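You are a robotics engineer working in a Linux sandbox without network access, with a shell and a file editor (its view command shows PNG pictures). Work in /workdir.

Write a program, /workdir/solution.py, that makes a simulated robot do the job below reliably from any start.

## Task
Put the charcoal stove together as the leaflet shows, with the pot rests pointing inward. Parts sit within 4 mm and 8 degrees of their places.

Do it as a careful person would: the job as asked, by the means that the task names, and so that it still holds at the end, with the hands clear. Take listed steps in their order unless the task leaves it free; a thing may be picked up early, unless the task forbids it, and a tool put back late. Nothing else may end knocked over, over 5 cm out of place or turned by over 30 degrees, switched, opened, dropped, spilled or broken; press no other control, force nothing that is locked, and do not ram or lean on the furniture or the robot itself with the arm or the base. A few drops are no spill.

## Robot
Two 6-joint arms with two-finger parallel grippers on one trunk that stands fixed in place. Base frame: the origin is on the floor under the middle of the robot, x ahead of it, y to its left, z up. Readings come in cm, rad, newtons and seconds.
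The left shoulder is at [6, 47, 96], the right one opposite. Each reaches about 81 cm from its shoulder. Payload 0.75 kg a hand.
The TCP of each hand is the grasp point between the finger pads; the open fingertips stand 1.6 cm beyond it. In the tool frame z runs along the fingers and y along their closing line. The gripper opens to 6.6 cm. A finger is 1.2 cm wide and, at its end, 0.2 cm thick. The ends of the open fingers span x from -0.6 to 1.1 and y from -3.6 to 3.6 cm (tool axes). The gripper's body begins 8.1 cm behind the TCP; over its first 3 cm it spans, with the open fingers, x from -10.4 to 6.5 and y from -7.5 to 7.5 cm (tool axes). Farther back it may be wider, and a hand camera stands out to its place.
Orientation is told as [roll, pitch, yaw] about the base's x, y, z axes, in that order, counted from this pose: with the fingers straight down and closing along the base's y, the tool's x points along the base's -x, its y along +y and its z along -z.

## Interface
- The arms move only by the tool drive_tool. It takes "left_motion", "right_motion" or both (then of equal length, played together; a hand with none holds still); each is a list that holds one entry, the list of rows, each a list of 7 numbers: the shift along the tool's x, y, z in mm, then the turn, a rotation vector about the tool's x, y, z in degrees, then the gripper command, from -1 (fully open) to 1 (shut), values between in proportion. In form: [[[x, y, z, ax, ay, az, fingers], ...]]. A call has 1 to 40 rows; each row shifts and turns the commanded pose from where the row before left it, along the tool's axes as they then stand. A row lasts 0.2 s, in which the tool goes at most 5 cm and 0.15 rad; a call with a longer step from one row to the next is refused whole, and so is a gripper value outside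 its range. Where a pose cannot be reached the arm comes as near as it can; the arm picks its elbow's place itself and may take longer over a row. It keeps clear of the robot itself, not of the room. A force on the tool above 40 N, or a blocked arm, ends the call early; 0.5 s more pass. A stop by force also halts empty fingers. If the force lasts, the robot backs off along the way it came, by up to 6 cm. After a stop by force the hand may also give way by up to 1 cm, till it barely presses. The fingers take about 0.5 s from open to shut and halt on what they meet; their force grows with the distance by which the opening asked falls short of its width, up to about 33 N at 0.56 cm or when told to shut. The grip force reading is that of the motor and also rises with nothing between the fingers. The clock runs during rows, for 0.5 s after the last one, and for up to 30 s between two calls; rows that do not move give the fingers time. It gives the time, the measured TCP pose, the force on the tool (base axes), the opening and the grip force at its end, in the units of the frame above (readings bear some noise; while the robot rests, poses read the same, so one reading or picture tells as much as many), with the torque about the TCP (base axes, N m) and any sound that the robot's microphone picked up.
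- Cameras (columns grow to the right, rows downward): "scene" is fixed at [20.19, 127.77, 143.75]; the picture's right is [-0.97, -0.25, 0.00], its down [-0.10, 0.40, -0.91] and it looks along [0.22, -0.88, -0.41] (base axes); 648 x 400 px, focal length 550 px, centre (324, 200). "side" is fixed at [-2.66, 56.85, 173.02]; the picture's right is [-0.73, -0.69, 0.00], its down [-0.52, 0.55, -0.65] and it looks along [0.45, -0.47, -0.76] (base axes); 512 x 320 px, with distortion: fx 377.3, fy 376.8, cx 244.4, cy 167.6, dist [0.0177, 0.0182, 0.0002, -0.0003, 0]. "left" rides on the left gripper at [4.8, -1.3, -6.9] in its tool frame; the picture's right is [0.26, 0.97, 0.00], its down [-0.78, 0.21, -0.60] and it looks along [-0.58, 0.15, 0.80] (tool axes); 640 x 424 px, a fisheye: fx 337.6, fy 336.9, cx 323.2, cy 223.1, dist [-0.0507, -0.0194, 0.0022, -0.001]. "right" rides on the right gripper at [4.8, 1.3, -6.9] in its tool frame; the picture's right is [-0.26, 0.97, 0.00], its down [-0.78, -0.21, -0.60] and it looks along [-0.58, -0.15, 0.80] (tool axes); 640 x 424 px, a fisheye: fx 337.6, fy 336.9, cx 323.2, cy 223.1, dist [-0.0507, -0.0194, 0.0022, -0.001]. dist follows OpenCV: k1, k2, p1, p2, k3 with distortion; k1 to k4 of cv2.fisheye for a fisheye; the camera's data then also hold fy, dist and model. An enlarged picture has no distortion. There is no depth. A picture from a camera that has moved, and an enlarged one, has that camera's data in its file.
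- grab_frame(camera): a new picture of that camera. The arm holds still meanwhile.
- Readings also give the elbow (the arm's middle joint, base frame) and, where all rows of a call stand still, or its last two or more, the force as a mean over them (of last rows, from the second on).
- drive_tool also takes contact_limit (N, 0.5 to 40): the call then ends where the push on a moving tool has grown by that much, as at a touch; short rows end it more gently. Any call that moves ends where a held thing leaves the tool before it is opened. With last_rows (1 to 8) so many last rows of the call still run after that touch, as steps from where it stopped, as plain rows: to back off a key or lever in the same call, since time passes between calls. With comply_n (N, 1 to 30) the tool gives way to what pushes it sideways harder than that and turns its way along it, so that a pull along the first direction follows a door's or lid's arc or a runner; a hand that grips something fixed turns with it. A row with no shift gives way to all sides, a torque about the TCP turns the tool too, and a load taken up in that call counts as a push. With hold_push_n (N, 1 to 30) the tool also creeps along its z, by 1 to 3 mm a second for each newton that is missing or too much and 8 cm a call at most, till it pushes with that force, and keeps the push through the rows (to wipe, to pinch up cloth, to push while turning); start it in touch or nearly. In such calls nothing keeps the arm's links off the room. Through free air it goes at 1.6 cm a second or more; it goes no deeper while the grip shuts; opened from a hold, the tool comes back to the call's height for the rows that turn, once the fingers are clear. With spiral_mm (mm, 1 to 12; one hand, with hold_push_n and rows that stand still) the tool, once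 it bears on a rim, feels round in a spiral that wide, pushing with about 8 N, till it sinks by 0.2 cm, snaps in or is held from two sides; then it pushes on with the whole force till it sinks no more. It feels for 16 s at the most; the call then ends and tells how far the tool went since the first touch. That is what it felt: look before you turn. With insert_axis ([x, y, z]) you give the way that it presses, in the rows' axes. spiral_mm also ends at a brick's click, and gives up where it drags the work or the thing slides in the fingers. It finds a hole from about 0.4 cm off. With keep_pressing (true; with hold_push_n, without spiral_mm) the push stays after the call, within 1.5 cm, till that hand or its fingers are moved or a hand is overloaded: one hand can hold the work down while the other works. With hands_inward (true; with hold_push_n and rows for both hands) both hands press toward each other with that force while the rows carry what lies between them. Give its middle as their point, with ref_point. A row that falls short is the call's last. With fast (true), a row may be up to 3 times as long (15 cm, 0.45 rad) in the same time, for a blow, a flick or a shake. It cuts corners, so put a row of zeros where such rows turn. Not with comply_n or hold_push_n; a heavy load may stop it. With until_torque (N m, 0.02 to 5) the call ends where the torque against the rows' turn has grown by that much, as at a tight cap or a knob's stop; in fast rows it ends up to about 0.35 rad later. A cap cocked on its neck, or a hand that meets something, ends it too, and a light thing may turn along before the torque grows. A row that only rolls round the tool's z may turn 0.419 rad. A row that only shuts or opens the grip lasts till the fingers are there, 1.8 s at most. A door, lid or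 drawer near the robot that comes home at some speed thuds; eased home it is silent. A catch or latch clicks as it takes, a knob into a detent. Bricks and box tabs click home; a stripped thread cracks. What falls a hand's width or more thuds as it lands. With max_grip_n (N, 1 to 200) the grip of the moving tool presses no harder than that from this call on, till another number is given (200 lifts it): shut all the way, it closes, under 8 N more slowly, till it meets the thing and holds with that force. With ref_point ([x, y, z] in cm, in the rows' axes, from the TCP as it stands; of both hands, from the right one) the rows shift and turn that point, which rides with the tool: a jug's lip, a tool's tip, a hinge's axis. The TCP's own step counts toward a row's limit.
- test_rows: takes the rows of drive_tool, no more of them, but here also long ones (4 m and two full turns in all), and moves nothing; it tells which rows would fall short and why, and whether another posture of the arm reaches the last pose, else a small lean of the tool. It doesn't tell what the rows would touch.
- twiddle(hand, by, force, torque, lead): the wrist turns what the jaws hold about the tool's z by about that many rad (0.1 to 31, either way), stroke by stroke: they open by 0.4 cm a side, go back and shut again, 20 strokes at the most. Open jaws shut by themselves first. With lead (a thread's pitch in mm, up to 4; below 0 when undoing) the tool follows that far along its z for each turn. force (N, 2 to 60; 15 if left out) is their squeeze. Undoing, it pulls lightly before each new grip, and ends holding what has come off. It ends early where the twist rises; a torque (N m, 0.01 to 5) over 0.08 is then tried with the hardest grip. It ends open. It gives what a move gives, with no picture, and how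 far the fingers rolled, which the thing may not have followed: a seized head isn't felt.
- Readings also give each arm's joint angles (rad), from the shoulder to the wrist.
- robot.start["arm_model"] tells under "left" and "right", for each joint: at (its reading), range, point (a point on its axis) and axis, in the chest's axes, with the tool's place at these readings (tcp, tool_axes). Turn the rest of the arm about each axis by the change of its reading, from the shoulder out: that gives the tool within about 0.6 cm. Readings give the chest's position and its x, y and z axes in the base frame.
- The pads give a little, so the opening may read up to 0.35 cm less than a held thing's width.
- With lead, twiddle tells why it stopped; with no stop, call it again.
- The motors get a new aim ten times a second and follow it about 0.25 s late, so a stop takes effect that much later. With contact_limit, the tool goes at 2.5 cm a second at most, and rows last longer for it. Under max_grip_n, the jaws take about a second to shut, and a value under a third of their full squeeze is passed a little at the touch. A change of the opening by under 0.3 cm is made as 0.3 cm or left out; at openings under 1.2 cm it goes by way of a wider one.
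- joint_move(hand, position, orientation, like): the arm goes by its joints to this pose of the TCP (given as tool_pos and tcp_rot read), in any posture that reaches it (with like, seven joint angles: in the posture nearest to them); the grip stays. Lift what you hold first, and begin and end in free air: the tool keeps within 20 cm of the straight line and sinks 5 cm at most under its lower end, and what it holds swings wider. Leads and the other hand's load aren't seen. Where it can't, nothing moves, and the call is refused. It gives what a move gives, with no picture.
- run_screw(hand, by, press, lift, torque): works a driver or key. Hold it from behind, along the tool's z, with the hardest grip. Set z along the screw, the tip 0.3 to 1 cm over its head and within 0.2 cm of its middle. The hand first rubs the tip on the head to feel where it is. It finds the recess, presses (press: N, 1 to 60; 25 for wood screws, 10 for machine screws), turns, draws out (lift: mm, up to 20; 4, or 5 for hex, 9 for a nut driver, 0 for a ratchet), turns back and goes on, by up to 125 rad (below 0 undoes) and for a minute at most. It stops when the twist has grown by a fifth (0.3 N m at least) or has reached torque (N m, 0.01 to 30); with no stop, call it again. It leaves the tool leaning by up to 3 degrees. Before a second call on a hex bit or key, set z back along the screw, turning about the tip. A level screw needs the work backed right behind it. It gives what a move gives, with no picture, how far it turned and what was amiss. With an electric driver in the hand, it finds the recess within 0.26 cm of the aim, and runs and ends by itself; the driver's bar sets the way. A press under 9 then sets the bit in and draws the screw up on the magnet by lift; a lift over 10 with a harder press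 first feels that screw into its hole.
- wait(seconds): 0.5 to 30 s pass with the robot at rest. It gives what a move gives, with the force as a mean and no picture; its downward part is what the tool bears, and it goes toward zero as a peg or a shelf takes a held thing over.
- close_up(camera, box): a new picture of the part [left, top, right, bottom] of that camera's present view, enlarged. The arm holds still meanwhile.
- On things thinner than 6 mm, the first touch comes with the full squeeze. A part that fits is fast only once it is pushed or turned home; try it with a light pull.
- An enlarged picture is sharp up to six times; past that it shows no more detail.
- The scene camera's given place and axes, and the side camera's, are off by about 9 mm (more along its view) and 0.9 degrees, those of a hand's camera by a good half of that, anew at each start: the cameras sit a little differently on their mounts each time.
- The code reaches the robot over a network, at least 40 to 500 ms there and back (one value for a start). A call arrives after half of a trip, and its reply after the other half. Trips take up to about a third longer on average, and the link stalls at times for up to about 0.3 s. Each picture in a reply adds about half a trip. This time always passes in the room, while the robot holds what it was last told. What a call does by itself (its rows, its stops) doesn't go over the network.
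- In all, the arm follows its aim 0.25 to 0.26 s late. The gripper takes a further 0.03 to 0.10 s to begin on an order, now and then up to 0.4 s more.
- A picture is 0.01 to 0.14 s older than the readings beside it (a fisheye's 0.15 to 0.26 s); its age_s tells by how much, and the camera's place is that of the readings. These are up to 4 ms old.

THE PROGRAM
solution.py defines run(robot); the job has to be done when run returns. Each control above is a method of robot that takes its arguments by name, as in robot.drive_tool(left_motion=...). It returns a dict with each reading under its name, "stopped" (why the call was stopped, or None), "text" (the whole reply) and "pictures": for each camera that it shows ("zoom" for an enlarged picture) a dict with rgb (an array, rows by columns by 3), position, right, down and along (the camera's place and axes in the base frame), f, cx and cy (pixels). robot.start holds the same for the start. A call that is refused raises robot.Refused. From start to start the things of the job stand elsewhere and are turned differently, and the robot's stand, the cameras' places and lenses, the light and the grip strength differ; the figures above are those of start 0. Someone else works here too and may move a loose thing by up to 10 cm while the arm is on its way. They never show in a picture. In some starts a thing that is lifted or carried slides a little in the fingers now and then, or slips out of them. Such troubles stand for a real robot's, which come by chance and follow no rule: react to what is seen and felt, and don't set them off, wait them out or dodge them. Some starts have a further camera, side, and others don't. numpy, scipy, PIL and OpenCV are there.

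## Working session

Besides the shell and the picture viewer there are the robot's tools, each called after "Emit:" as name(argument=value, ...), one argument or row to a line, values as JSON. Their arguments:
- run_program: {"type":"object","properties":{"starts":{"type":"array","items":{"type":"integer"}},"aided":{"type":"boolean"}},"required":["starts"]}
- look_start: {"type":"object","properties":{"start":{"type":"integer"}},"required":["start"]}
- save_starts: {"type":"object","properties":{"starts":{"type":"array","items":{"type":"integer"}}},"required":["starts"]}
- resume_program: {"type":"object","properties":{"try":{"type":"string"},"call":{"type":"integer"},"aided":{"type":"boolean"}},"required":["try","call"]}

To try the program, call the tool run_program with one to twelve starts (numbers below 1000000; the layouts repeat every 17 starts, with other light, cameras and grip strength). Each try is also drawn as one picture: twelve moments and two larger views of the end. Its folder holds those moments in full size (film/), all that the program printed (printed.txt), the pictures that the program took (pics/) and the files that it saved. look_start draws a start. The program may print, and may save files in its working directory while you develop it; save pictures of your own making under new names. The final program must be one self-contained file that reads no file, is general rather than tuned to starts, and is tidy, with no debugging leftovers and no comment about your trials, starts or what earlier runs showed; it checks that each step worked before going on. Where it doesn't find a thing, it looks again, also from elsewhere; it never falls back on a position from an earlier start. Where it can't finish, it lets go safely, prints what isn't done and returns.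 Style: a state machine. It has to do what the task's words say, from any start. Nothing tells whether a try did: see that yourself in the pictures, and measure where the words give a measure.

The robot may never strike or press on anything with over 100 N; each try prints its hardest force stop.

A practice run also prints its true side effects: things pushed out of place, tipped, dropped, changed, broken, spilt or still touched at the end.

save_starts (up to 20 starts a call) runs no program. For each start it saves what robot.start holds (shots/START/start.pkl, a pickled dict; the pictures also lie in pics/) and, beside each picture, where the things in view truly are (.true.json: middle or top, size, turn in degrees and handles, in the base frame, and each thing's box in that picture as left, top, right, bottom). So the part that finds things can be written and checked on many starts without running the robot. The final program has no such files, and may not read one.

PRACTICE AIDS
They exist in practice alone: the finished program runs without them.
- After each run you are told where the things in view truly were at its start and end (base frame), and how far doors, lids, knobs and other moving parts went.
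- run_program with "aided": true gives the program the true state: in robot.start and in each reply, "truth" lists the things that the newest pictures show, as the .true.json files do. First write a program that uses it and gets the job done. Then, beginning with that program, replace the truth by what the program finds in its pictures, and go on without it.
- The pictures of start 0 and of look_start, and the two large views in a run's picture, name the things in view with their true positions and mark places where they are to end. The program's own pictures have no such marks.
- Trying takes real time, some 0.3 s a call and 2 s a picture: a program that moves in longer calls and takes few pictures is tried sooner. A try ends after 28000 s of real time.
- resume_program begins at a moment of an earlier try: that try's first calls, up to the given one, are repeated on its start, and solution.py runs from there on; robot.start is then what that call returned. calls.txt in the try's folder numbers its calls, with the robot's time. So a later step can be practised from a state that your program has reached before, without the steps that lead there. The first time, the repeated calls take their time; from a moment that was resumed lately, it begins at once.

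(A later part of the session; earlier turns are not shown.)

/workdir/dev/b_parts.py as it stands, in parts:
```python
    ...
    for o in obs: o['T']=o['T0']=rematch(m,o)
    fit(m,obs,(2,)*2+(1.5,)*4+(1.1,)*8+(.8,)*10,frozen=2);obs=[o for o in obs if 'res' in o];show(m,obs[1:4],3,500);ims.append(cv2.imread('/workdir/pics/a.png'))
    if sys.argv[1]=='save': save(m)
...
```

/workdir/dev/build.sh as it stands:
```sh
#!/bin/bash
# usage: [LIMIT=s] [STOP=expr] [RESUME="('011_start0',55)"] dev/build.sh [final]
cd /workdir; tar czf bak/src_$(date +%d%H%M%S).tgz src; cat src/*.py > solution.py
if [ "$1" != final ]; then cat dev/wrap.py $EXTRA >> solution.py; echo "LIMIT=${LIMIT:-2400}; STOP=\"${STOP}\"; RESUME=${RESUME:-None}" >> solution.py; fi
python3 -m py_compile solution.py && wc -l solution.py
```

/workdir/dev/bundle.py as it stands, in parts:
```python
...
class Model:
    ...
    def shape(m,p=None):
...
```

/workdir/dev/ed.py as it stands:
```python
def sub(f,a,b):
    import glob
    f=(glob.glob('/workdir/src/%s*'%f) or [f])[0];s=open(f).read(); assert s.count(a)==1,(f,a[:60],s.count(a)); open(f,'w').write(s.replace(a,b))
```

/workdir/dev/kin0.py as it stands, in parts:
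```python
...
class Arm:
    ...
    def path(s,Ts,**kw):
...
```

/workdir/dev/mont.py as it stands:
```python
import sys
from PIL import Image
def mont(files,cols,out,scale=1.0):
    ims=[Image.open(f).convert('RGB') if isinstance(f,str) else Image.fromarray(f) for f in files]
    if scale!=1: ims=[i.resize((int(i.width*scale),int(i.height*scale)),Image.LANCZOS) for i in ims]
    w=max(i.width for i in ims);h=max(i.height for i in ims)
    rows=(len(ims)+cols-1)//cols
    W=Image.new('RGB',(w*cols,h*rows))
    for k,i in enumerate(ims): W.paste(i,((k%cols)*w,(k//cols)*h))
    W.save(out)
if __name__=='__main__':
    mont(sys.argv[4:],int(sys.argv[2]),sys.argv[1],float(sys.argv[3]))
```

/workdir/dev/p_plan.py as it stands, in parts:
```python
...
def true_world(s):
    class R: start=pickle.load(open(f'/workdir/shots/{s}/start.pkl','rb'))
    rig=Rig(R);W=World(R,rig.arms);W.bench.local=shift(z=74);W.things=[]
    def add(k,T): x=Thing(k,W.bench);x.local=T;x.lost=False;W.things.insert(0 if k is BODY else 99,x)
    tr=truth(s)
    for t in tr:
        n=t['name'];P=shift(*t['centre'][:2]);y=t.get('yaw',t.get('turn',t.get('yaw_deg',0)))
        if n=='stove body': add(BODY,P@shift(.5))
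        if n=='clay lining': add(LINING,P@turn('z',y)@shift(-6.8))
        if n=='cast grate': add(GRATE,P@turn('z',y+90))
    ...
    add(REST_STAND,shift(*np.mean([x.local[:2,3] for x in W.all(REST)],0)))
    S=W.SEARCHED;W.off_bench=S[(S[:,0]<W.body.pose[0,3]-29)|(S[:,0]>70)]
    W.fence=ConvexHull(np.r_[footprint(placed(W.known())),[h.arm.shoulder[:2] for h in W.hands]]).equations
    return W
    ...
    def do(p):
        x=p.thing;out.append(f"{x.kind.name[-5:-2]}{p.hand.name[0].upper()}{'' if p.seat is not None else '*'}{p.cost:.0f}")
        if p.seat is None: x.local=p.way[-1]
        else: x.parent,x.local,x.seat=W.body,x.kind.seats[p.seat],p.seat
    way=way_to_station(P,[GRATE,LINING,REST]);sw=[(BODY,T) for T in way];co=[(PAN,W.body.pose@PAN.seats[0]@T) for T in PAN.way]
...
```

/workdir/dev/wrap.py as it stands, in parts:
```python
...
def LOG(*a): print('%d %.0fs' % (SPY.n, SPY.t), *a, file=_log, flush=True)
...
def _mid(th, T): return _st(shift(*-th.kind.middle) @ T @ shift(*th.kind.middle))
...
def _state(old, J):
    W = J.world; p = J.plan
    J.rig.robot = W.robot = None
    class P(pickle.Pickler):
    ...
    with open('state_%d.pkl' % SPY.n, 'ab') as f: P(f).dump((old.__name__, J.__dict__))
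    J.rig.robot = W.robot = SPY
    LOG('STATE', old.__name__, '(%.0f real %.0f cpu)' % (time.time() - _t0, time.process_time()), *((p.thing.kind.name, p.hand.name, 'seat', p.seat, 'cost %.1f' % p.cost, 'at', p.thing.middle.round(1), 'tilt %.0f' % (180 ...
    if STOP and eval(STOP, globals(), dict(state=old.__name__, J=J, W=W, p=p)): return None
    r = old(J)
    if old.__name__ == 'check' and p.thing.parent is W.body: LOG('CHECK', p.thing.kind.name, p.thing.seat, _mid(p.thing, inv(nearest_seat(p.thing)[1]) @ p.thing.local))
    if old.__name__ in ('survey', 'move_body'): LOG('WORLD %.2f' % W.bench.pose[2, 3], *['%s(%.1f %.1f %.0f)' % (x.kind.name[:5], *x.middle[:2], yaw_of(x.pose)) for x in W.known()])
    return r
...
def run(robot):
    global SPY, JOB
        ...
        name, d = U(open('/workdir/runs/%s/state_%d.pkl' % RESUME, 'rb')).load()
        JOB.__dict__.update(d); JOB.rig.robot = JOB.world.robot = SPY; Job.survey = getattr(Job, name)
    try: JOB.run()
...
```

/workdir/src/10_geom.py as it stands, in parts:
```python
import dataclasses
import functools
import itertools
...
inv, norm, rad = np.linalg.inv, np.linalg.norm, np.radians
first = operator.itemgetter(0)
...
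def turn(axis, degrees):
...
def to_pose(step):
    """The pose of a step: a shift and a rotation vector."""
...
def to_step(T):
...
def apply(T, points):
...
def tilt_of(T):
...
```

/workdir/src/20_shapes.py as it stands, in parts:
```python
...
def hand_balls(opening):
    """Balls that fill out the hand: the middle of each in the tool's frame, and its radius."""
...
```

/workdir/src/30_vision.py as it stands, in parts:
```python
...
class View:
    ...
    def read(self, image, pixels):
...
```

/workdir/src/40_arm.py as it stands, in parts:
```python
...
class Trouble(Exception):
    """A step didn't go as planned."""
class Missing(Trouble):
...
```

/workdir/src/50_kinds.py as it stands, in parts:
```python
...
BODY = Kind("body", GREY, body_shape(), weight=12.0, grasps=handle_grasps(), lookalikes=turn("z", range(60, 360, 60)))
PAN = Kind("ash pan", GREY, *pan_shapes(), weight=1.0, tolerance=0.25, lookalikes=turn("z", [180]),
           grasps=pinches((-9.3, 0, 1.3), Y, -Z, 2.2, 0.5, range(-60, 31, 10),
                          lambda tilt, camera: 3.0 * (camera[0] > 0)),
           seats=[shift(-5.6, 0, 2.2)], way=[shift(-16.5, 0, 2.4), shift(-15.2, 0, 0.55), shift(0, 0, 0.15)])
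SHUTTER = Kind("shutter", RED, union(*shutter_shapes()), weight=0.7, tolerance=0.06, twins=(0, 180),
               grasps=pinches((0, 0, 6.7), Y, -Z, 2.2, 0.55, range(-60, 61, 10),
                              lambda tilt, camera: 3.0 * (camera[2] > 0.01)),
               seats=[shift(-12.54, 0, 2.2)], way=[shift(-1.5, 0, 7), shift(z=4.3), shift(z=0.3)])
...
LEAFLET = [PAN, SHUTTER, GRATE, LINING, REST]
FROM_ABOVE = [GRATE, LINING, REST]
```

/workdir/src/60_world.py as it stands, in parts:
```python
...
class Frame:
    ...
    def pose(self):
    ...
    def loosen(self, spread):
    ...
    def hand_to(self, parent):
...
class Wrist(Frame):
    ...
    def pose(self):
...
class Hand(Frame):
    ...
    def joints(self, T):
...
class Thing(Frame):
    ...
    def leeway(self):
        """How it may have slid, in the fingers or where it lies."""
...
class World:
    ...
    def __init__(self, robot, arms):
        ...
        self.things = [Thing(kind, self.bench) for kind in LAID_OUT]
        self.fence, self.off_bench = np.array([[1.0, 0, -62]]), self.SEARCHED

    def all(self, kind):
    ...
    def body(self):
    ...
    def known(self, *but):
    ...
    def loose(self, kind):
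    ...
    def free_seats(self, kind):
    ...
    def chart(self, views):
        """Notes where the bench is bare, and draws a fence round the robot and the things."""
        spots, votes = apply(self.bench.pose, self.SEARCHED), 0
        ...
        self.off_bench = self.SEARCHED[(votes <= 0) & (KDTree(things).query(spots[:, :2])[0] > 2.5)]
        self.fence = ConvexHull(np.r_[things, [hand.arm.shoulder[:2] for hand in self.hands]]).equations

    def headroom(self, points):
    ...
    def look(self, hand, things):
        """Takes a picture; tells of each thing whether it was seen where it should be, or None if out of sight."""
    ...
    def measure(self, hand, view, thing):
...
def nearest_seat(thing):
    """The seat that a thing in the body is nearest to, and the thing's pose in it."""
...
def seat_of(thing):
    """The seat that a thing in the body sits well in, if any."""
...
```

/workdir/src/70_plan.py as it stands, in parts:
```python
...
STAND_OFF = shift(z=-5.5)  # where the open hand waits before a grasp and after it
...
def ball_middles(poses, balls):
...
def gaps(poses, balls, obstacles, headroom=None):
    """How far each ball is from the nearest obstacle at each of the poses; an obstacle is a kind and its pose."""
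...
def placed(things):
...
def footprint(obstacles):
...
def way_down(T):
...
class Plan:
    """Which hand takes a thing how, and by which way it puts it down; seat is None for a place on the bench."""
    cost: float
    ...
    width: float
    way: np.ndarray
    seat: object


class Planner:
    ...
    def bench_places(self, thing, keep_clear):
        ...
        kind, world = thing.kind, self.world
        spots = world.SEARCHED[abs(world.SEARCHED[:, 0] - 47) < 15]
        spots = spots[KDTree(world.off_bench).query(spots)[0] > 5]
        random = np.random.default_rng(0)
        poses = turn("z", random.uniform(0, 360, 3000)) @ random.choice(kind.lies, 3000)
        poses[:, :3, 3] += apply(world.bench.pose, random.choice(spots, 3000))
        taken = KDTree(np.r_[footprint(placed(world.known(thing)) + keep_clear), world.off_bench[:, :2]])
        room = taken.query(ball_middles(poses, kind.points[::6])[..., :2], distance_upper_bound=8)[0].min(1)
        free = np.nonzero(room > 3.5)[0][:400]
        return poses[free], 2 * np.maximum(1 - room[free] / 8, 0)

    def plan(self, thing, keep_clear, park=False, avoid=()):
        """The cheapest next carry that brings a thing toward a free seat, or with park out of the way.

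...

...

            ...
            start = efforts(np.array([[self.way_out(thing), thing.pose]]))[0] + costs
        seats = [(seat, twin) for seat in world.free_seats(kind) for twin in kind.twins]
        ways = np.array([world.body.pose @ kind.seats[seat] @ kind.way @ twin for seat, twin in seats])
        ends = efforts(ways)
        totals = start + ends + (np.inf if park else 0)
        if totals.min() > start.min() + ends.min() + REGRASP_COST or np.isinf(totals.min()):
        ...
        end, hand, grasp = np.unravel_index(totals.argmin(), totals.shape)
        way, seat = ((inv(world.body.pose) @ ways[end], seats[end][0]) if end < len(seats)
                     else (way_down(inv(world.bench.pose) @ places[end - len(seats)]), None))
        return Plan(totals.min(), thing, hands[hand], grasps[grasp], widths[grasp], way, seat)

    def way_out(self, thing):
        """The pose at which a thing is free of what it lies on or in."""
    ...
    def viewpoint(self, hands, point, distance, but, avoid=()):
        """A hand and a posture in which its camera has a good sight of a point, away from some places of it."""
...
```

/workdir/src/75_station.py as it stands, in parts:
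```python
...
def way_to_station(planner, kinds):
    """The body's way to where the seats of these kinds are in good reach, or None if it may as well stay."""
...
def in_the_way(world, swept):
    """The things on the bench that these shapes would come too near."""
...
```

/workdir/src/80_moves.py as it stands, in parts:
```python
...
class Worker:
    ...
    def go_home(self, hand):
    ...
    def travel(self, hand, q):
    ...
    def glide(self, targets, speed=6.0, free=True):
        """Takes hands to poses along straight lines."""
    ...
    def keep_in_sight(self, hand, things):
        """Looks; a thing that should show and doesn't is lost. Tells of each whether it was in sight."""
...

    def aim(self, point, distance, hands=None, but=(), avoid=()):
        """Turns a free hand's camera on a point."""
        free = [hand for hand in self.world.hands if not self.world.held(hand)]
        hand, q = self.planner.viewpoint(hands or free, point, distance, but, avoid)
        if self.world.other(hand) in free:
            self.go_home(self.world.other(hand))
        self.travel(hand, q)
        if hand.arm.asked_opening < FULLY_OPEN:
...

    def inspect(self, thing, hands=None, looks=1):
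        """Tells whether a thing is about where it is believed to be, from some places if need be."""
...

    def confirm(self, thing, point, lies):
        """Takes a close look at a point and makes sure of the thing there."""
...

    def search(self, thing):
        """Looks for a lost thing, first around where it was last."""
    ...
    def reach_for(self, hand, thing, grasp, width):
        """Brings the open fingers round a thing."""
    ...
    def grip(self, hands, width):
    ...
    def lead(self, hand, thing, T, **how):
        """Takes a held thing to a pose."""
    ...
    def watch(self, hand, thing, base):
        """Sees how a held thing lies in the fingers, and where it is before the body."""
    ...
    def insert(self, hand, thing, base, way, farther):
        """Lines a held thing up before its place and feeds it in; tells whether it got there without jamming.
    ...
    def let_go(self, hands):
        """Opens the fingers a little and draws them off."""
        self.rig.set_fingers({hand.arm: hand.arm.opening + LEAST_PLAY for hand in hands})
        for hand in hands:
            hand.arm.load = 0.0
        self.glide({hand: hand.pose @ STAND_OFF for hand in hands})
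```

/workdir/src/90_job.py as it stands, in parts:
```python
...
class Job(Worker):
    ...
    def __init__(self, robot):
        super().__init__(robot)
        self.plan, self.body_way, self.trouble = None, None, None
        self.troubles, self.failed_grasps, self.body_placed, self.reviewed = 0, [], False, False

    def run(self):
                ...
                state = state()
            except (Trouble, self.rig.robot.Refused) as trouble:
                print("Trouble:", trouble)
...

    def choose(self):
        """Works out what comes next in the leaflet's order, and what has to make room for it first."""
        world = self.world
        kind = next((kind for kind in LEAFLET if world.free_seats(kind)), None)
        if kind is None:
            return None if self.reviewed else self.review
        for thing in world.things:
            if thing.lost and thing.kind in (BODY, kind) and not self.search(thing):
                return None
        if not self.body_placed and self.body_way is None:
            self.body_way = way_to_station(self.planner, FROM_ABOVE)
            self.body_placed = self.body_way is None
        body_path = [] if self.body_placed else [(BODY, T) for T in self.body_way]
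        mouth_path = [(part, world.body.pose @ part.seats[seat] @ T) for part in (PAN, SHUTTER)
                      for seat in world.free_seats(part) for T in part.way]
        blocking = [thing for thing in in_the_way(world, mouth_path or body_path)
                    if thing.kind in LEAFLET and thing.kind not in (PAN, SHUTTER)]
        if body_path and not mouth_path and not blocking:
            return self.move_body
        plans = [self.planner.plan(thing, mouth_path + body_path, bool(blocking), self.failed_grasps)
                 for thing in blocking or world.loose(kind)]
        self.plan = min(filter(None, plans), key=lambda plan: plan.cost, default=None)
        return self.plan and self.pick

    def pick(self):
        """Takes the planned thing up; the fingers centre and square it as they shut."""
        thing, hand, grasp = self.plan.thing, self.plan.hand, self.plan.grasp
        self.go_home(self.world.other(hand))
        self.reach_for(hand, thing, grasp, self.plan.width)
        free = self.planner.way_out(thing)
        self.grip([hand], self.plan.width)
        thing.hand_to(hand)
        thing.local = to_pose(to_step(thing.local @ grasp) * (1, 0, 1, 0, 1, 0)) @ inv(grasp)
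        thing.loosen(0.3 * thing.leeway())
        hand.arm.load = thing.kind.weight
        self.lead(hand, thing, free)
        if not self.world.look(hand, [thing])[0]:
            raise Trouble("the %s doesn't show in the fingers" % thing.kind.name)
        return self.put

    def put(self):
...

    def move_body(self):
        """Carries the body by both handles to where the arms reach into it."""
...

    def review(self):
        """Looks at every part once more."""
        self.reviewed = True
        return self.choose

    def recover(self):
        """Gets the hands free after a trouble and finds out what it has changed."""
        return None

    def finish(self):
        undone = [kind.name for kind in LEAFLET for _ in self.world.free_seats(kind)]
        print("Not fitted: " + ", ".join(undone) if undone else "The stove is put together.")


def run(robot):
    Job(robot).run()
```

```bash
cd /workdir; cat > /tmp/e.py <<'EOF'
import sys; sys.path.insert(0,'dev')
from ed import sub
sub('10','import dataclasses\n','import contextlib\nimport dataclasses\n')
sub('70','"""Which hand takes a thing how, and by which way it puts it down; seat is None for a place on the bench."""','"""Which hand takes a thing how, and by which way, given in the frame base, it puts it down."""')
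sub('70','''    way: np.ndarray
    seat: object
''','''    base: Frame
    way: np.ndarray
''')
sub('70','''        seats = [(seat, twin) for seat in world.free_seats(kind) for twin in kind.twins]
        ways = np.array([world.body.pose @ kind.seats[seat] @ kind.way @ twin for seat, twin in seats])
''','''        ways = np.array([world.body.pose @ kind.seats[seat] @ kind.way @ twin
                         for seat in world.free_seats(kind) for twin in kind.twins])
''')
sub('70','''        way, seat = ((inv(world.body.pose) @ ways[end], seats[end][0]) if end < len(seats)
                     else (way_down(inv(world.bench.pose) @ places[end - len(seats)]), None))
        return Plan(totals.min(), thing, hands[hand], grasps[grasp], widths[grasp], way, seat)
''','''        base, way = (world.body, ways[end]) if end < len(ways) else (world.bench, way_down(places[end - len(ways)]))
        return Plan(totals.min(), thing, hands[hand], grasps[grasp], widths[grasp], base, inv(base.pose) @ way)
''')
s=open('src/80_moves.py').read()
a=s.index('    def inspect(self');b=s.index('    def confirm(self')
s=s[:a]+'''    def inspect(self, thing):
        """Tells whether a thing is about where it is believed to be, from up to three places."""
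        world, eyes, seen = self.world, [], False
        for _ in range(3):
            hand = self.aim(apply(thing.pose, thing.kind.focus), 16 + thing.kind.radius, but=[thing], avoid=eyes)
            eyes.append(hand.camera.pose[:3, 3])
            view = world.view(hand)
            if thing.parent is world.body and world.measure(hand, view, world.body) is False:
                raise Missing(world.body)
            seen |= bool(world.measure(hand, view, thing))
            for other in world.known(thing):
                if other.parent is world.bench and other.kind in LEAFLET and norm(other.middle - eyes[-1]) < 45:
                    other.doubtful |= world.measure(hand, view, other) is False
            if seen and (thing.parent is not world.body or seat_of(thing) is not None):
                break
        return seen

'''+s[b:]
s=s.replace('def aim(self, point, distance, hands=None, but=(), avoid=()):','def aim(self, point, distance, but=(), avoid=()):')
s=s.replace('''viewpoint(hands or free, point, distance, but, avoid)
        if self.world.other(hand) in free:
            self.go_home(self.world.other(hand))
''','''viewpoint(free, point, distance, but, avoid)
        self.go_home(self.world.other(hand))
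''')
s=s.replace('''        for hand in hands:
            hand.arm.load = 0.0
        self.glide({hand: hand.pose @ STAND_OFF for hand in hands})
''','''        for hand in hands:
            hand.arm.load = 0.0
        self.glide({hand: hand.pose @ STAND_OFF for hand in hands})

    def beside(self, hand):
        """The things that a hand may be touching."""
        balls = hand_balls(round(hand.arm.opening, 1))
        return [thing for thing in self.world.known() if gaps(hand.pose, balls, placed([thing])).min() < 1.5]
''')
open('src/80_moves.py','w').write(s)

s=open('src/90_job.py').read()
a=s.index('    def choose(self');b=s.index('    def move_body(self')
s=s[:a]+'''    def choose(self):
        """Works out what comes next in the leaflet's order, and what has to make room for it first."""
        world = self.world
        kind = next((kind for kind in LEAFLET if world.free_seats(kind)), None)
        if kind is None:
            return None if self.reviewed else self.review
        for thing in world.things:
            if thing.lost and thing.kind in (BODY, kind) and not self.search(thing):
                return None
        if not self.body_placed and self.body_way is None:
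            self.body_way = way_to_station(self.planner, FROM_ABOVE)
            self.body_placed = self.body_way is None
        body_path = [] if self.body_placed else [(BODY, T) for T in self.body_way]
        mouth_path = [(part, world.body.pose @ part.seats[seat] @ T) for part in (PAN, SHUTTER)
                      for seat in world.free_seats(part) for T in part.way]
        held = list(filter(None, map(world.held, world.hands)))
        blocking = [thing for thing in in_the_way(world, mouth_path or body_path) if thing.kind in FROM_ABOVE]
        if body_path and not (mouth_path or held or blocking):
            return self.move_body
        plans = [self.planner.plan(thing, mouth_path + body_path, bool(mouth_path + body_path)
                                   and thing.kind in FROM_ABOVE, self.failed_grasps)
                 for thing in held or blocking or world.loose(kind)]
        self.plan = min(filter(None, plans), key=lambda plan: plan.cost, default=None)
        if held:
            self.plan = self.plan or self.way_back
            return self.put
        return self.plan and self.pick

    def pick(self):
        """Takes the planned thing up; the fingers centre and square it as they shut."""
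        thing, hand, grasp = self.plan.thing, self.plan.hand, self.plan.grasp
        self.reviewed = False
        self.go_home(self.world.other(hand))
        self.reach_for(hand, thing, grasp, self.plan.width)
        way = np.array([self.planner.way_out(thing), thing.pose])
        self.way_back = dataclasses.replace(self.plan, base=thing.parent, way=inv(thing.parent.pose) @ way)
        self.grip([hand], self.plan.width)
        thing.hand_to(hand)
        thing.local = to_pose(to_step(thing.local @ grasp) * (1, 0, 1, 0, 1, 0)) @ inv(grasp)
        thing.loosen(0.3 * thing.leeway())
        hand.arm.load = thing.kind.weight
        self.lead(hand, thing, way[0])
        if not self.world.look(hand, [thing])[0]:
            raise Trouble("the %s doesn't show in the fingers" % thing.kind.name)
        return self.put

    def put(self):
        """Carries the held thing to its seat, or to its place on the bench, and lets it go there."""
        thing, hand, base, way = self.plan.thing, self.plan.hand, self.plan.base, self.plan.way
        self.go_home(self.world.other(hand))
        self.travel(hand, hand.joints(base.pose @ way[0] @ inv(thing.local)))
        self.watch(hand, thing, base)
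        if not any(self.insert(hand, thing, base, way, farther) for farther in (0, -0.12, 0.12, 0, -0.25, 0.25)):
            raise Trouble("the %s doesn't go in" % thing.kind.name)
        thing.hand_to(base)
        thing.put(base, nearest_seat(thing)[1] if base is self.world.body else way[-1], thing.leeway())
        thing.doubtful = True
        self.let_go([hand])
        return self.check

    def check(self):
        """Makes sure where each doubtful thing is, and whether it sits in a seat."""
        for thing in self.world.things:
            if thing.doubtful:
                if thing.lost or not self.inspect(thing):
                    thing.lost = True
                    self.search(thing)
                thing.seat = seat_of(thing) if thing.parent is self.world.body and not thing.lost else None
                thing.doubtful = False
        return self.choose

'''+s[b:]
a=s.index('    def review(self');b=s.index('def run(robot)')
s=s[:a]+'''    def review(self):
        """Looks at every part once more, from above and at the mouth."""
        world, eyes = self.world, []
        parts = [thing for thing in world.things if thing.parent is world.body]
        for thing in parts:
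            thing.loosen(thing.leeway())
            thing.doubtful = True
        for point in ((0, 0, 14), (0, 0, 14), (-13, 0, 6)):
            hand = self.aim(apply(world.body.pose, point), 24, but=parts, avoid=eyes)
            eyes.append(hand.camera.pose[:3, 3])
            for thing, seen in zip(parts, self.keep_in_sight(hand, [world.body] + parts)[1:]):
                thing.doubtful = thing.doubtful and not seen or seat_of(thing) is None
        self.reviewed = True
        return self.check

    def recover(self):
        """Gets the hands free after a trouble, and doubts what it may have changed."""
        world, empty = self.world, []
        if isinstance(self.trouble, Missing):
            self.trouble.thing.doubtful = True
        elif self.plan:
            self.failed_grasps.append(self.plan.grasp)
        for hand in world.hands:
            thing = world.held(hand)
            if thing and hand.arm.opening < 0.15:
                thing.hand_to(world.bench)
                thing.lost = thing.doubtful = True
                hand.arm.load = 0.0
            if not world.held(hand) and self.beside(hand):
                empty.append(hand)
                for thing in self.beside(hand):
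                    thing.doubtful = thing.parent not in world.hands
        if world.body.doubtful:
            self.body_way, self.body_placed = None, False
        if empty:
            self.let_go(empty)
        for hand in filter(world.held, world.hands):
            self.lead(hand, world.held(hand), self.planner.way_out(world.held(hand)))
        return self.check

    def finish(self):
        """Puts back what is still held, takes the hands away and tells what is left undone."""
        world = self.world
        with contextlib.suppress(*self.mishaps):
            if any(map(world.held, world.hands)):
                self.plan = self.way_back
                self.put()
        for hand in world.hands:
            with contextlib.suppress(*self.mishaps):
                if self.beside(hand):
                    self.let_go([hand])
                self.go_home(hand)
        undone = [kind.name for kind in LEAFLET for _ in world.free_seats(kind)]
        print("Not fitted: " + ", ".join(undone) if undone else "The stove is put together.")


'''+s[b:]
s=s.replace('''        self.plan, self.body_way, self.trouble = None, None, None
''','''        self.mishaps = Trouble, robot.Refused
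        self.plan = self.way_back = self.body_way = self.trouble = None
''').replace('except (Trouble, self.rig.robot.Refused) as trouble','except self.mishaps as trouble')
open('src/90_job.py','w').write(s)
sub('dev/wrap.py',"'seat', p.seat,","'to', 'body' if p.base is W.body else 'BENCH', apply(p.way[-1], p.thing.kind.middle).round(),")
sub('dev/wrap.py',"""    r = old(J)
    if old.__name__ == 'check' and p.thing.parent is W.body: LOG('CHECK', p.thing.kind.name, p.thing.seat, _mid(p.thing, inv(nearest_seat(p.thing)[1]) @ p.thing.local))
""","""    dd = [x for x in W.things if x.doubtful or old.__name__ == 'review']
    try: r = old(J)
    except J.mishaps as e: LOG('TROUBLE', e); raise
    if old.__name__ in ('check', 'review'):
        for x in dd:
            if x.parent is W.body: LOG(old.__name__.upper(), x.kind.name, x.seat, _mid(x, inv(nearest_seat(x)[1]) @ x.local))
""")
sub('dev/wrap.py',"J.rig.robot = W.robot = None","J.rig.robot = W.robot = J.mishaps = None")
sub('dev/wrap.py',"    J.rig.robot = W.robot = SPY\n","    J.rig.robot = W.robot = SPY; J.mishaps = Trouble, SPY.Refused\n")
sub('dev/wrap.py',"JOB.rig.robot = JOB.world.robot = SPY;","JOB.rig.robot = JOB.world.robot = SPY; JOB.mishaps = Trouble, SPY.Refused;")
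sub('dev/p_plan.py',"""{'' if p.seat is not None else '*'}{p.cost:.0f}")
        if p.seat is None: x.local=p.way[-1]
        else: x.parent,x.local,x.seat=W.body,x.kind.seats[p.seat],p.seat""","""{'' if p.base is W.body else '*'}{p.cost:.0f}")
        x.parent,x.local=p.base,p.way[-1]
        if p.base is W.body: x.seat,x.local=nearest_seat(x)""")
EOF
python3 /tmp/e.py; dev/build.sh; cd dev; (timeout 500 python3 p_plan.py 0 2 4 6 8 10 12 14 16 > /tmp/p1 2>&1 & timeout 500 python3 p_plan.py 1 3 5 7 9 11 13 15 > /tmp/p2 2>&1; wait; cat /tmp/p1 /tmp/p2 | cut -c1-260)
```

```text
1963 solution.py
0 h pR0 uttR1 graL*38 B(42,0,45) graL1 iniL3 iniL4 iniL9  reR2  reR3  reR*9  reR2 3s
2 h pR5 uttR1 B(42,-8,-45) graL3 iniL3 iniL7 iniL8  reR0  reR1  reR2 2s
4 h pR4 uttR1 B(36,-2,45) graL0 iniL3 iniL5 iniL*15 iniL7  reR0  reR0  reR3 3s
6 graL*14 h pR*18 h pR11 uttR1 B(36,2,-18) graL0 iniL3 iniL4 iniL11  reR0  reR2  reR4 5s
8 graL*37 h pR4 uttR1 B(36,-2,45) graL0 iniL3 iniL5 iniL*14 iniL7  reR0  reR0  reR3 3s
Traceback (most recent call last):
  File "/workdir/dev/p_plan.py", line 32, in <module>
    if x.kind is not PAN: do(P.plan(x,kc,True))
                          ~~^^^^^^^^^^^^^^^^^^^
  File "/workdir/dev/p_plan.py", line 24, in do
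    x=p.thing;out.append(f"{x.kind.name[-5:-2]}{p.hand.name[0].upper()}{'' if p.base is W.body else '*'}{p.cost:.0f}")
      ^^^^^^^
AttributeError: 'NoneType' object has no attribute 'thing'
1 h pL7 uttR1 B(36,-4,45) graL0 iniL3 iniL5 iniL*14 iniL7  reR0  reR0  reR2 4s
3 graL*39 h pR4 uttR1 B(36,-2,45) graL2 iniL3 iniL5 iniL*17 iniL8  reR0  reR0  reR4 5s
Traceback (most recent call last):
  File "/workdir/dev/p_plan.py", line 32, in <module>
    if x.kind is not PAN: do(P.plan(x,kc,True))
                          ~~^^^^^^^^^^^^^^^^^^^
  File "/workdir/dev/p_plan.py", line 24, in do
    x=p.thing;out.append(f"{x.kind.name[-5:-2]}{p.hand.name[0].upper()}{'' if p.base is W.body else '*'}{p.cost:.0f}")
      ^^^^^^^
AttributeError: 'NoneType' object has no attribute 'thing'
```

```bash
cd /workdir/dev; cat > p_top.py <<'EOF'
from p_plan import *
ims=[]
for s in map(int,sys.argv[1:]):
    W=true_world(s);P=Planner(W);way=way_to_station(P,FROM_ABOVE)
    im=np.full((210,420,3),255,np.uint8)
    def px(p): return np.c_[(75-p[:,1])*3,(85-p[:,0])*3].astype(int)
    for u in px(W.off_bench): cv2.circle(im,tuple(map(int,u)),2,(220,220,220),-1)
    for T in way[-1:]: cv2.polylines(im,[cv2.convexHull(px(apply(T,BODY.points)))],True,(0,160,0))
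    for x in W.things:
        for t in apply(x.pose,x.kind.shape.triangles): cv2.fillPoly(im,[px(t)],[(200,180,120),(80,80,80),(220,60,30)][x.kind.colour])
    cv2.putText(im,str(s),(4,16),0,.55,(0,0,255),1);ims.append(im)
mont(ims,3,'/workdir/pics/a.png')
EOF
timeout 300 python3 p_top.py $(seq 0 16) && echo ok
```

```text
ok
```

View /workdir/pics/a.png

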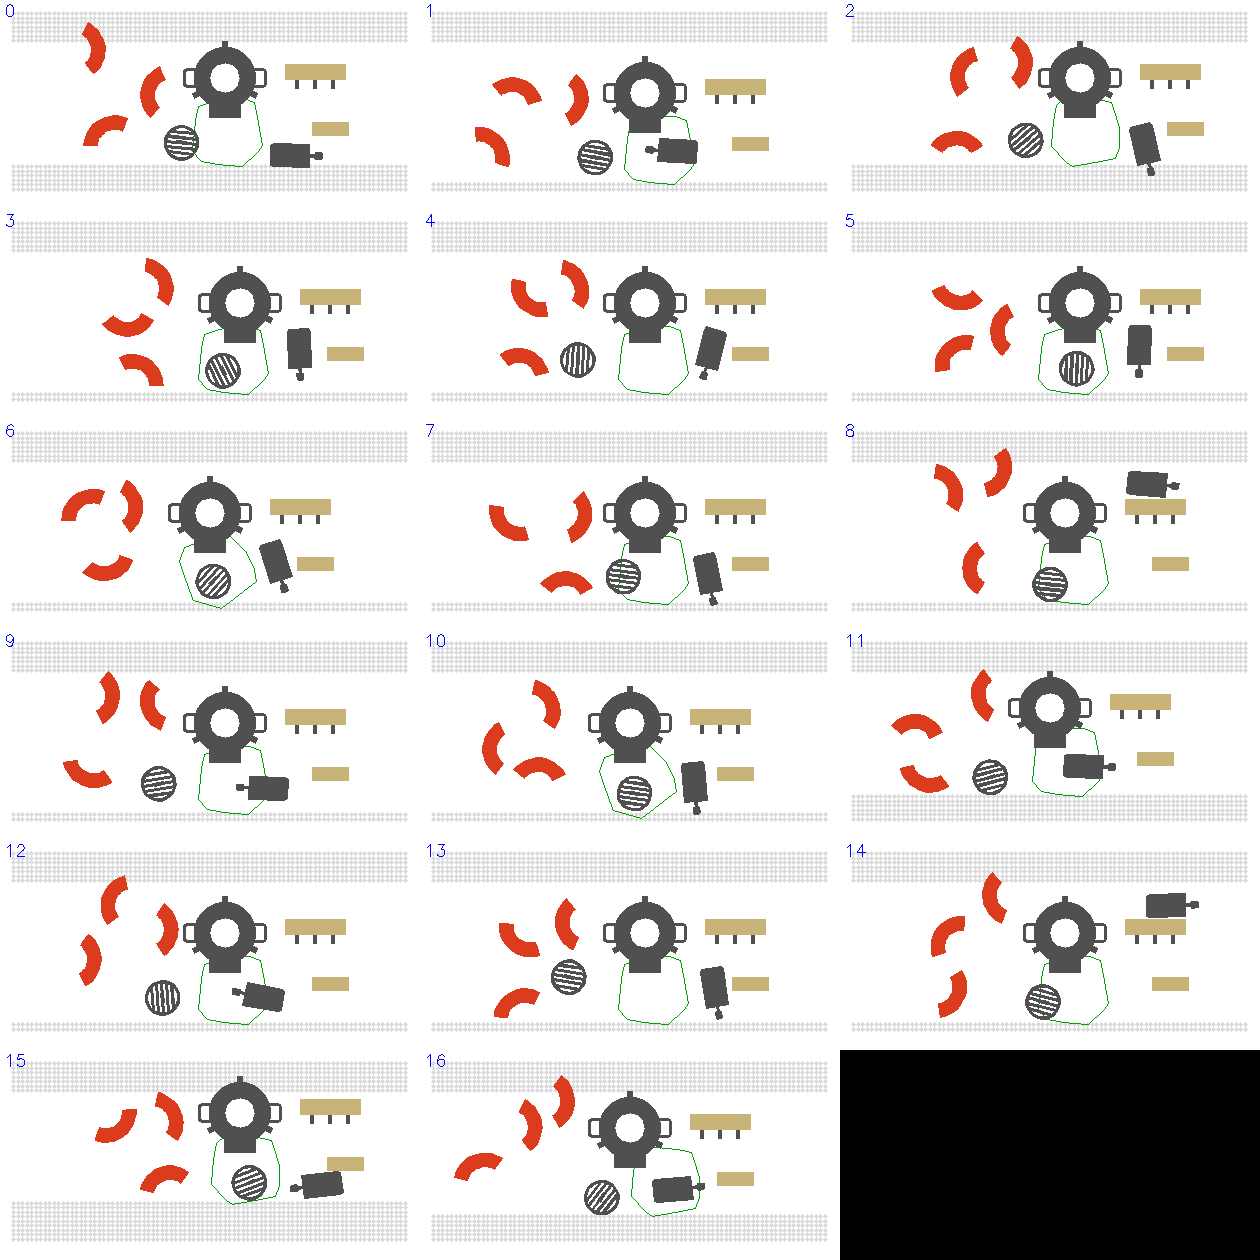

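```bash
cd /workdir/dev; ls ../shots | tr '\n' ' '; timeout 100 python3 -c "
from lib import *
ims=[]
for s in (0,3,5,7,10,15):
    st=pickle.load(open(f'/workdir/shots/{s}/start.pkl','rb'));ims.append(cv2.resize(st['pictures']['scene']['rgb'],(486,300),interpolation=cv2.INTER_AREA))
mont(ims,3,'/workdir/pics/a.png')
" && echo ok
```

```text
0 1 10 11 12 13 14 15 16 2 3 4 5 6 7 8 9 ok
```

View /workdir/pics/a.png

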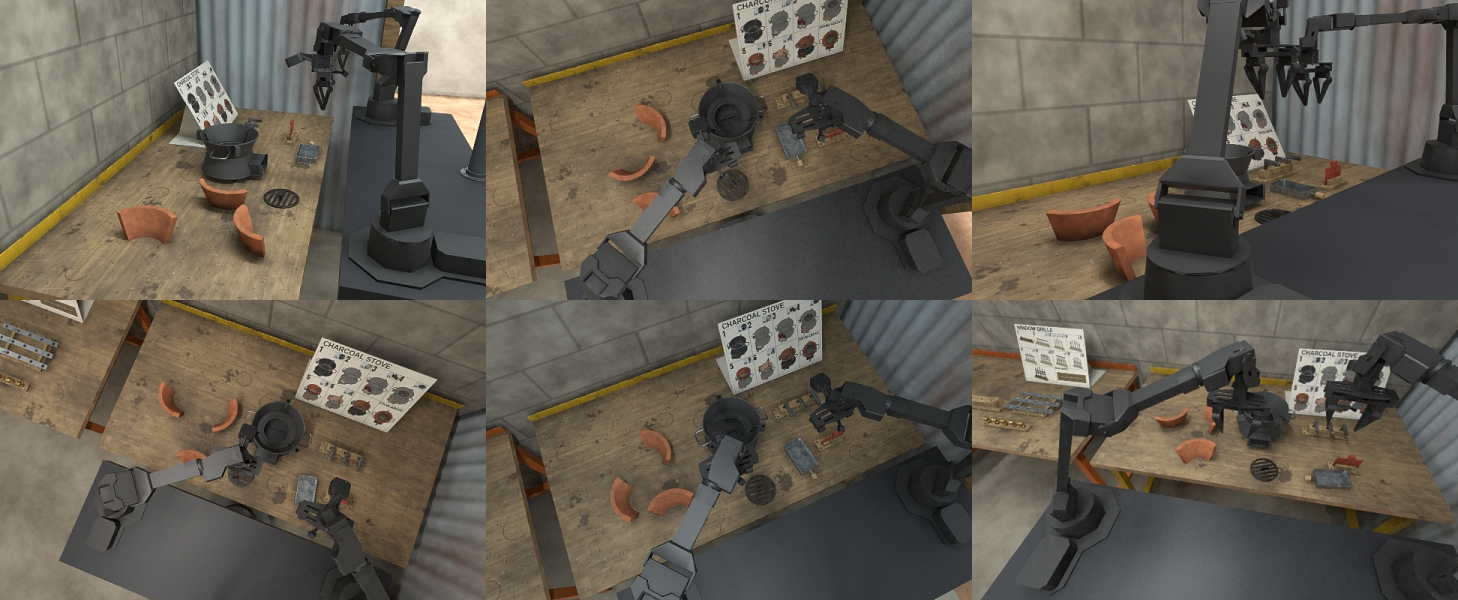

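```bash
cd /workdir; cat > /tmp/e.py <<'EOF'
import sys; sys.path.insert(0,'dev')
from ed import sub
sub('60','''        self.fence, self.off_bench = np.array([[1.0, 0, -62]]), self.SEARCHED
''','''        self.fence, self.off_bench, self.on_bench = np.array([[1.0, 0, -62]]), None, None
''')
sub('60','''        self.fence = ConvexHull(np.r_[things, [hand.arm.shoulder[:2] for hand in self.hands]]).equations
''','''        handy = self.SEARCHED[(abs(self.SEARCHED - (46, 3, 0)) < (16, 58, 1)).all(1)]
        self.on_bench = handy[KDTree(self.off_bench).query(handy)[0] > 6]
        shoulders = [hand.arm.shoulder[:2] for hand in self.hands]
        self.fence = ConvexHull(np.r_[things, self.on_bench[:, :2], shoulders]).equations
''')
sub('60','draws a fence round the robot and the things.','draws a fence round that, the robot and the things.')
sub('70','''        spots = world.SEARCHED[abs(world.SEARCHED[:, 0] - 47) < 15]
        spots = spots[KDTree(world.off_bench).query(spots)[0] > 5]
        random = np.random.default_rng(0)
        poses = turn("z", random.uniform(0, 360, 3000)) @ random.choice(kind.lies, 3000)
        poses[:, :3, 3] += apply(world.bench.pose, random.choice(spots, 3000))
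        taken = KDTree(np.r_[footprint(placed(world.known(thing)) + keep_clear), world.off_bench[:, :2]])
        room = taken.query(ball_middles(poses, kind.points[::6])[..., :2], distance_upper_bound=8)[0].min(1)
        free = np.nonzero(room > 3.5)[0][:400]
        return poses[free], 2 * np.maximum(1 - room[free] / 8, 0)
''','''        random = np.random.default_rng(0)
        lies = random.integers(-len(kind.lies), len(kind.lies), 3000).clip(0)
        poses = turn("z", random.uniform(0, 360, 3000)) @ kind.lies[lies]
        poses[:, :3, 3] += apply(world.bench.pose, random.choice(world.on_bench, 3000))
        points = ball_middles(poses, kind.points[::4])[..., :2]
        room = np.min([KDTree(taken).query(points, distance_upper_bound=8)[0].min(1) + spare for taken, spare in
                       ((footprint(placed(world.known(thing)) + keep_clear), 0), (world.off_bench[:, :2], 1.5))], 0)
        free = np.nonzero(room > 3.2)[0][:500]
        return poses[free], 2 * np.maximum(1 - room[free] / 8, 0) + 4 * (lies[free] > 0)
''')
sub('dev/p_plan.py',"""S[(S[:,0]<W.body.pose[0,3]-29)|(S[:,0]>70)]
    W.fence=ConvexHull(np.r_[footprint(placed(W.known())),""","""S[(S[:,0]<W.body.pose[0,3]-29)|(S[:,0]>70)&(S[:,1]<0)]
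    H=S[(abs(S-(46,3,0))<(16,58,1)).all(1)];W.on_bench=H[KDTree(W.off_bench).query(H)[0]>6]
    W.fence=ConvexHull(np.r_[W.on_bench[:,:2],footprint(placed(W.known())),""")
sub('dev/p_plan.py',"""else '*'}{p.cost:.0f}")""","""else '*'}{p.cost:.0f}"+('' if p.base is W.body else '(%.0f,%.0f,t%.0f)'%(*apply(p.way[-1],x.kind.middle)[:2],tilt_of(p.way[-1]))))""")
EOF
python3 /tmp/e.py; dev/build.sh; cd dev; (timeout 500 python3 p_plan.py 0 2 4 6 8 10 12 14 16 > /tmp/p1 2>&1 & timeout 500 python3 p_plan.py 1 3 5 7 9 11 13 15 > /tmp/p2 2>&1; wait; cat /tmp/p1 /tmp/p2 | cut -c1-260)
```

```text
1966 solution.py
0 h pR0 uttR1 graL*37(52,60,t0) B(42,0,45) graL1 iniL3 iniL4 iniL9  reR2  reR3  reR*9(48,-50,t45)  reR2 3s
2 h pR5 uttR1 B(42,-8,-45) graL3 iniL3 iniL7 iniL8  reR0  reR1  reR2 2s
4 h pR4 uttR1 B(36,-2,45) graL0 iniL3 iniL5 iniL*15(36,44,t0) iniL7  reR0  reR0  reR3 3s
6 graL*10(40,60,t0) h pR*15(44,-51,t0) h pR8 uttR1 B(36,2,-18) graL0 iniL3 iniL4 iniL11  reR0  reR2  reR4 4s
8 graL*37(58,56,t0) h pR4 uttR1 B(36,-2,45) graL0 iniL3 iniL5 iniL*14(36,46,t0) iniL7  reR0  reR0  reR3 4s
10 graL*12(31,58,t0) h pR*15(44,-51,t0) h pR8 uttR1 B(36,2,-18) graL0 iniL3 iniL3 iniL7  reR0  reR2  reR4 3s
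12 h pR5 uttR1 B(36,-2,45) graL0 iniL3 iniL6 iniL10  reR0  reR0  reR3 3s
14 graL*37(43,58,t0) h pR4 uttR1 B(36,-2,45) graL0 iniL3 iniL5 iniL7  reR0  reR0  reR3 3s
16 graL*37(43,27,t0) h pR*15(50,-54,t0) h pR8 uttR3 B(42,-8,-45) graL2 iniL3 iniL*13(37,14,t0) iniR5 iniL*15(44,44,t0) iniL7  reR0  reR1  reR*14(38,18,t45)  reL1 5s
1 h pL7 uttR1 B(36,-4,45) graL0 iniL3 iniL5 iniL*14(36,46,t0) iniL7  reR0  reR0  reR2 4s
3 graR*11(46,-54,t0) h pR4 uttR1 B(36,-2,45) graR0 iniL3 iniL5 iniL*15(36,44,t0) iniL7  reR0  reR0  reR4 4s
5 graR*11(46,-54,t0) h pR4 uttR1 B(36,-2,45) graR0 iniL3 iniL5 iniL8  reR0  reR0  reR4 3s
7 graL*37(40,60,t0) h pR*11(52,-54,t0) h pR4 uttR1 B(36,-2,45) graL0 iniL3 iniL5 iniL*14(36,46,t0) iniL7  reR0  reR0  reR3 4s
9 h pR4 uttR1 B(36,-2,45) graL0 iniL3 iniL5 iniL*14(36,46,t0) iniL7  reR0  reR0  reR3 3s
11 h pR*15(50,-54,t0) h pR8 uttR3 B(42,0,45) graL0 iniL3 iniL4 iniL10  reR2  reR3  reR*10(48,-50,t45)  reR2 3s
13 h pR8 uttR1 B(36,-2,45) graL0 iniL3 iniL5 iniL7  reR0  reR0  reR3 3s
15 graL*37(48,57,t0) h pR0 uttR1 B(46,-8,-45) graL*12(48,58,t0) graL5 iniL3 iniL8 iniL*18(48,46,t0) iniL7  reR1  reR2  reR4 3s
```

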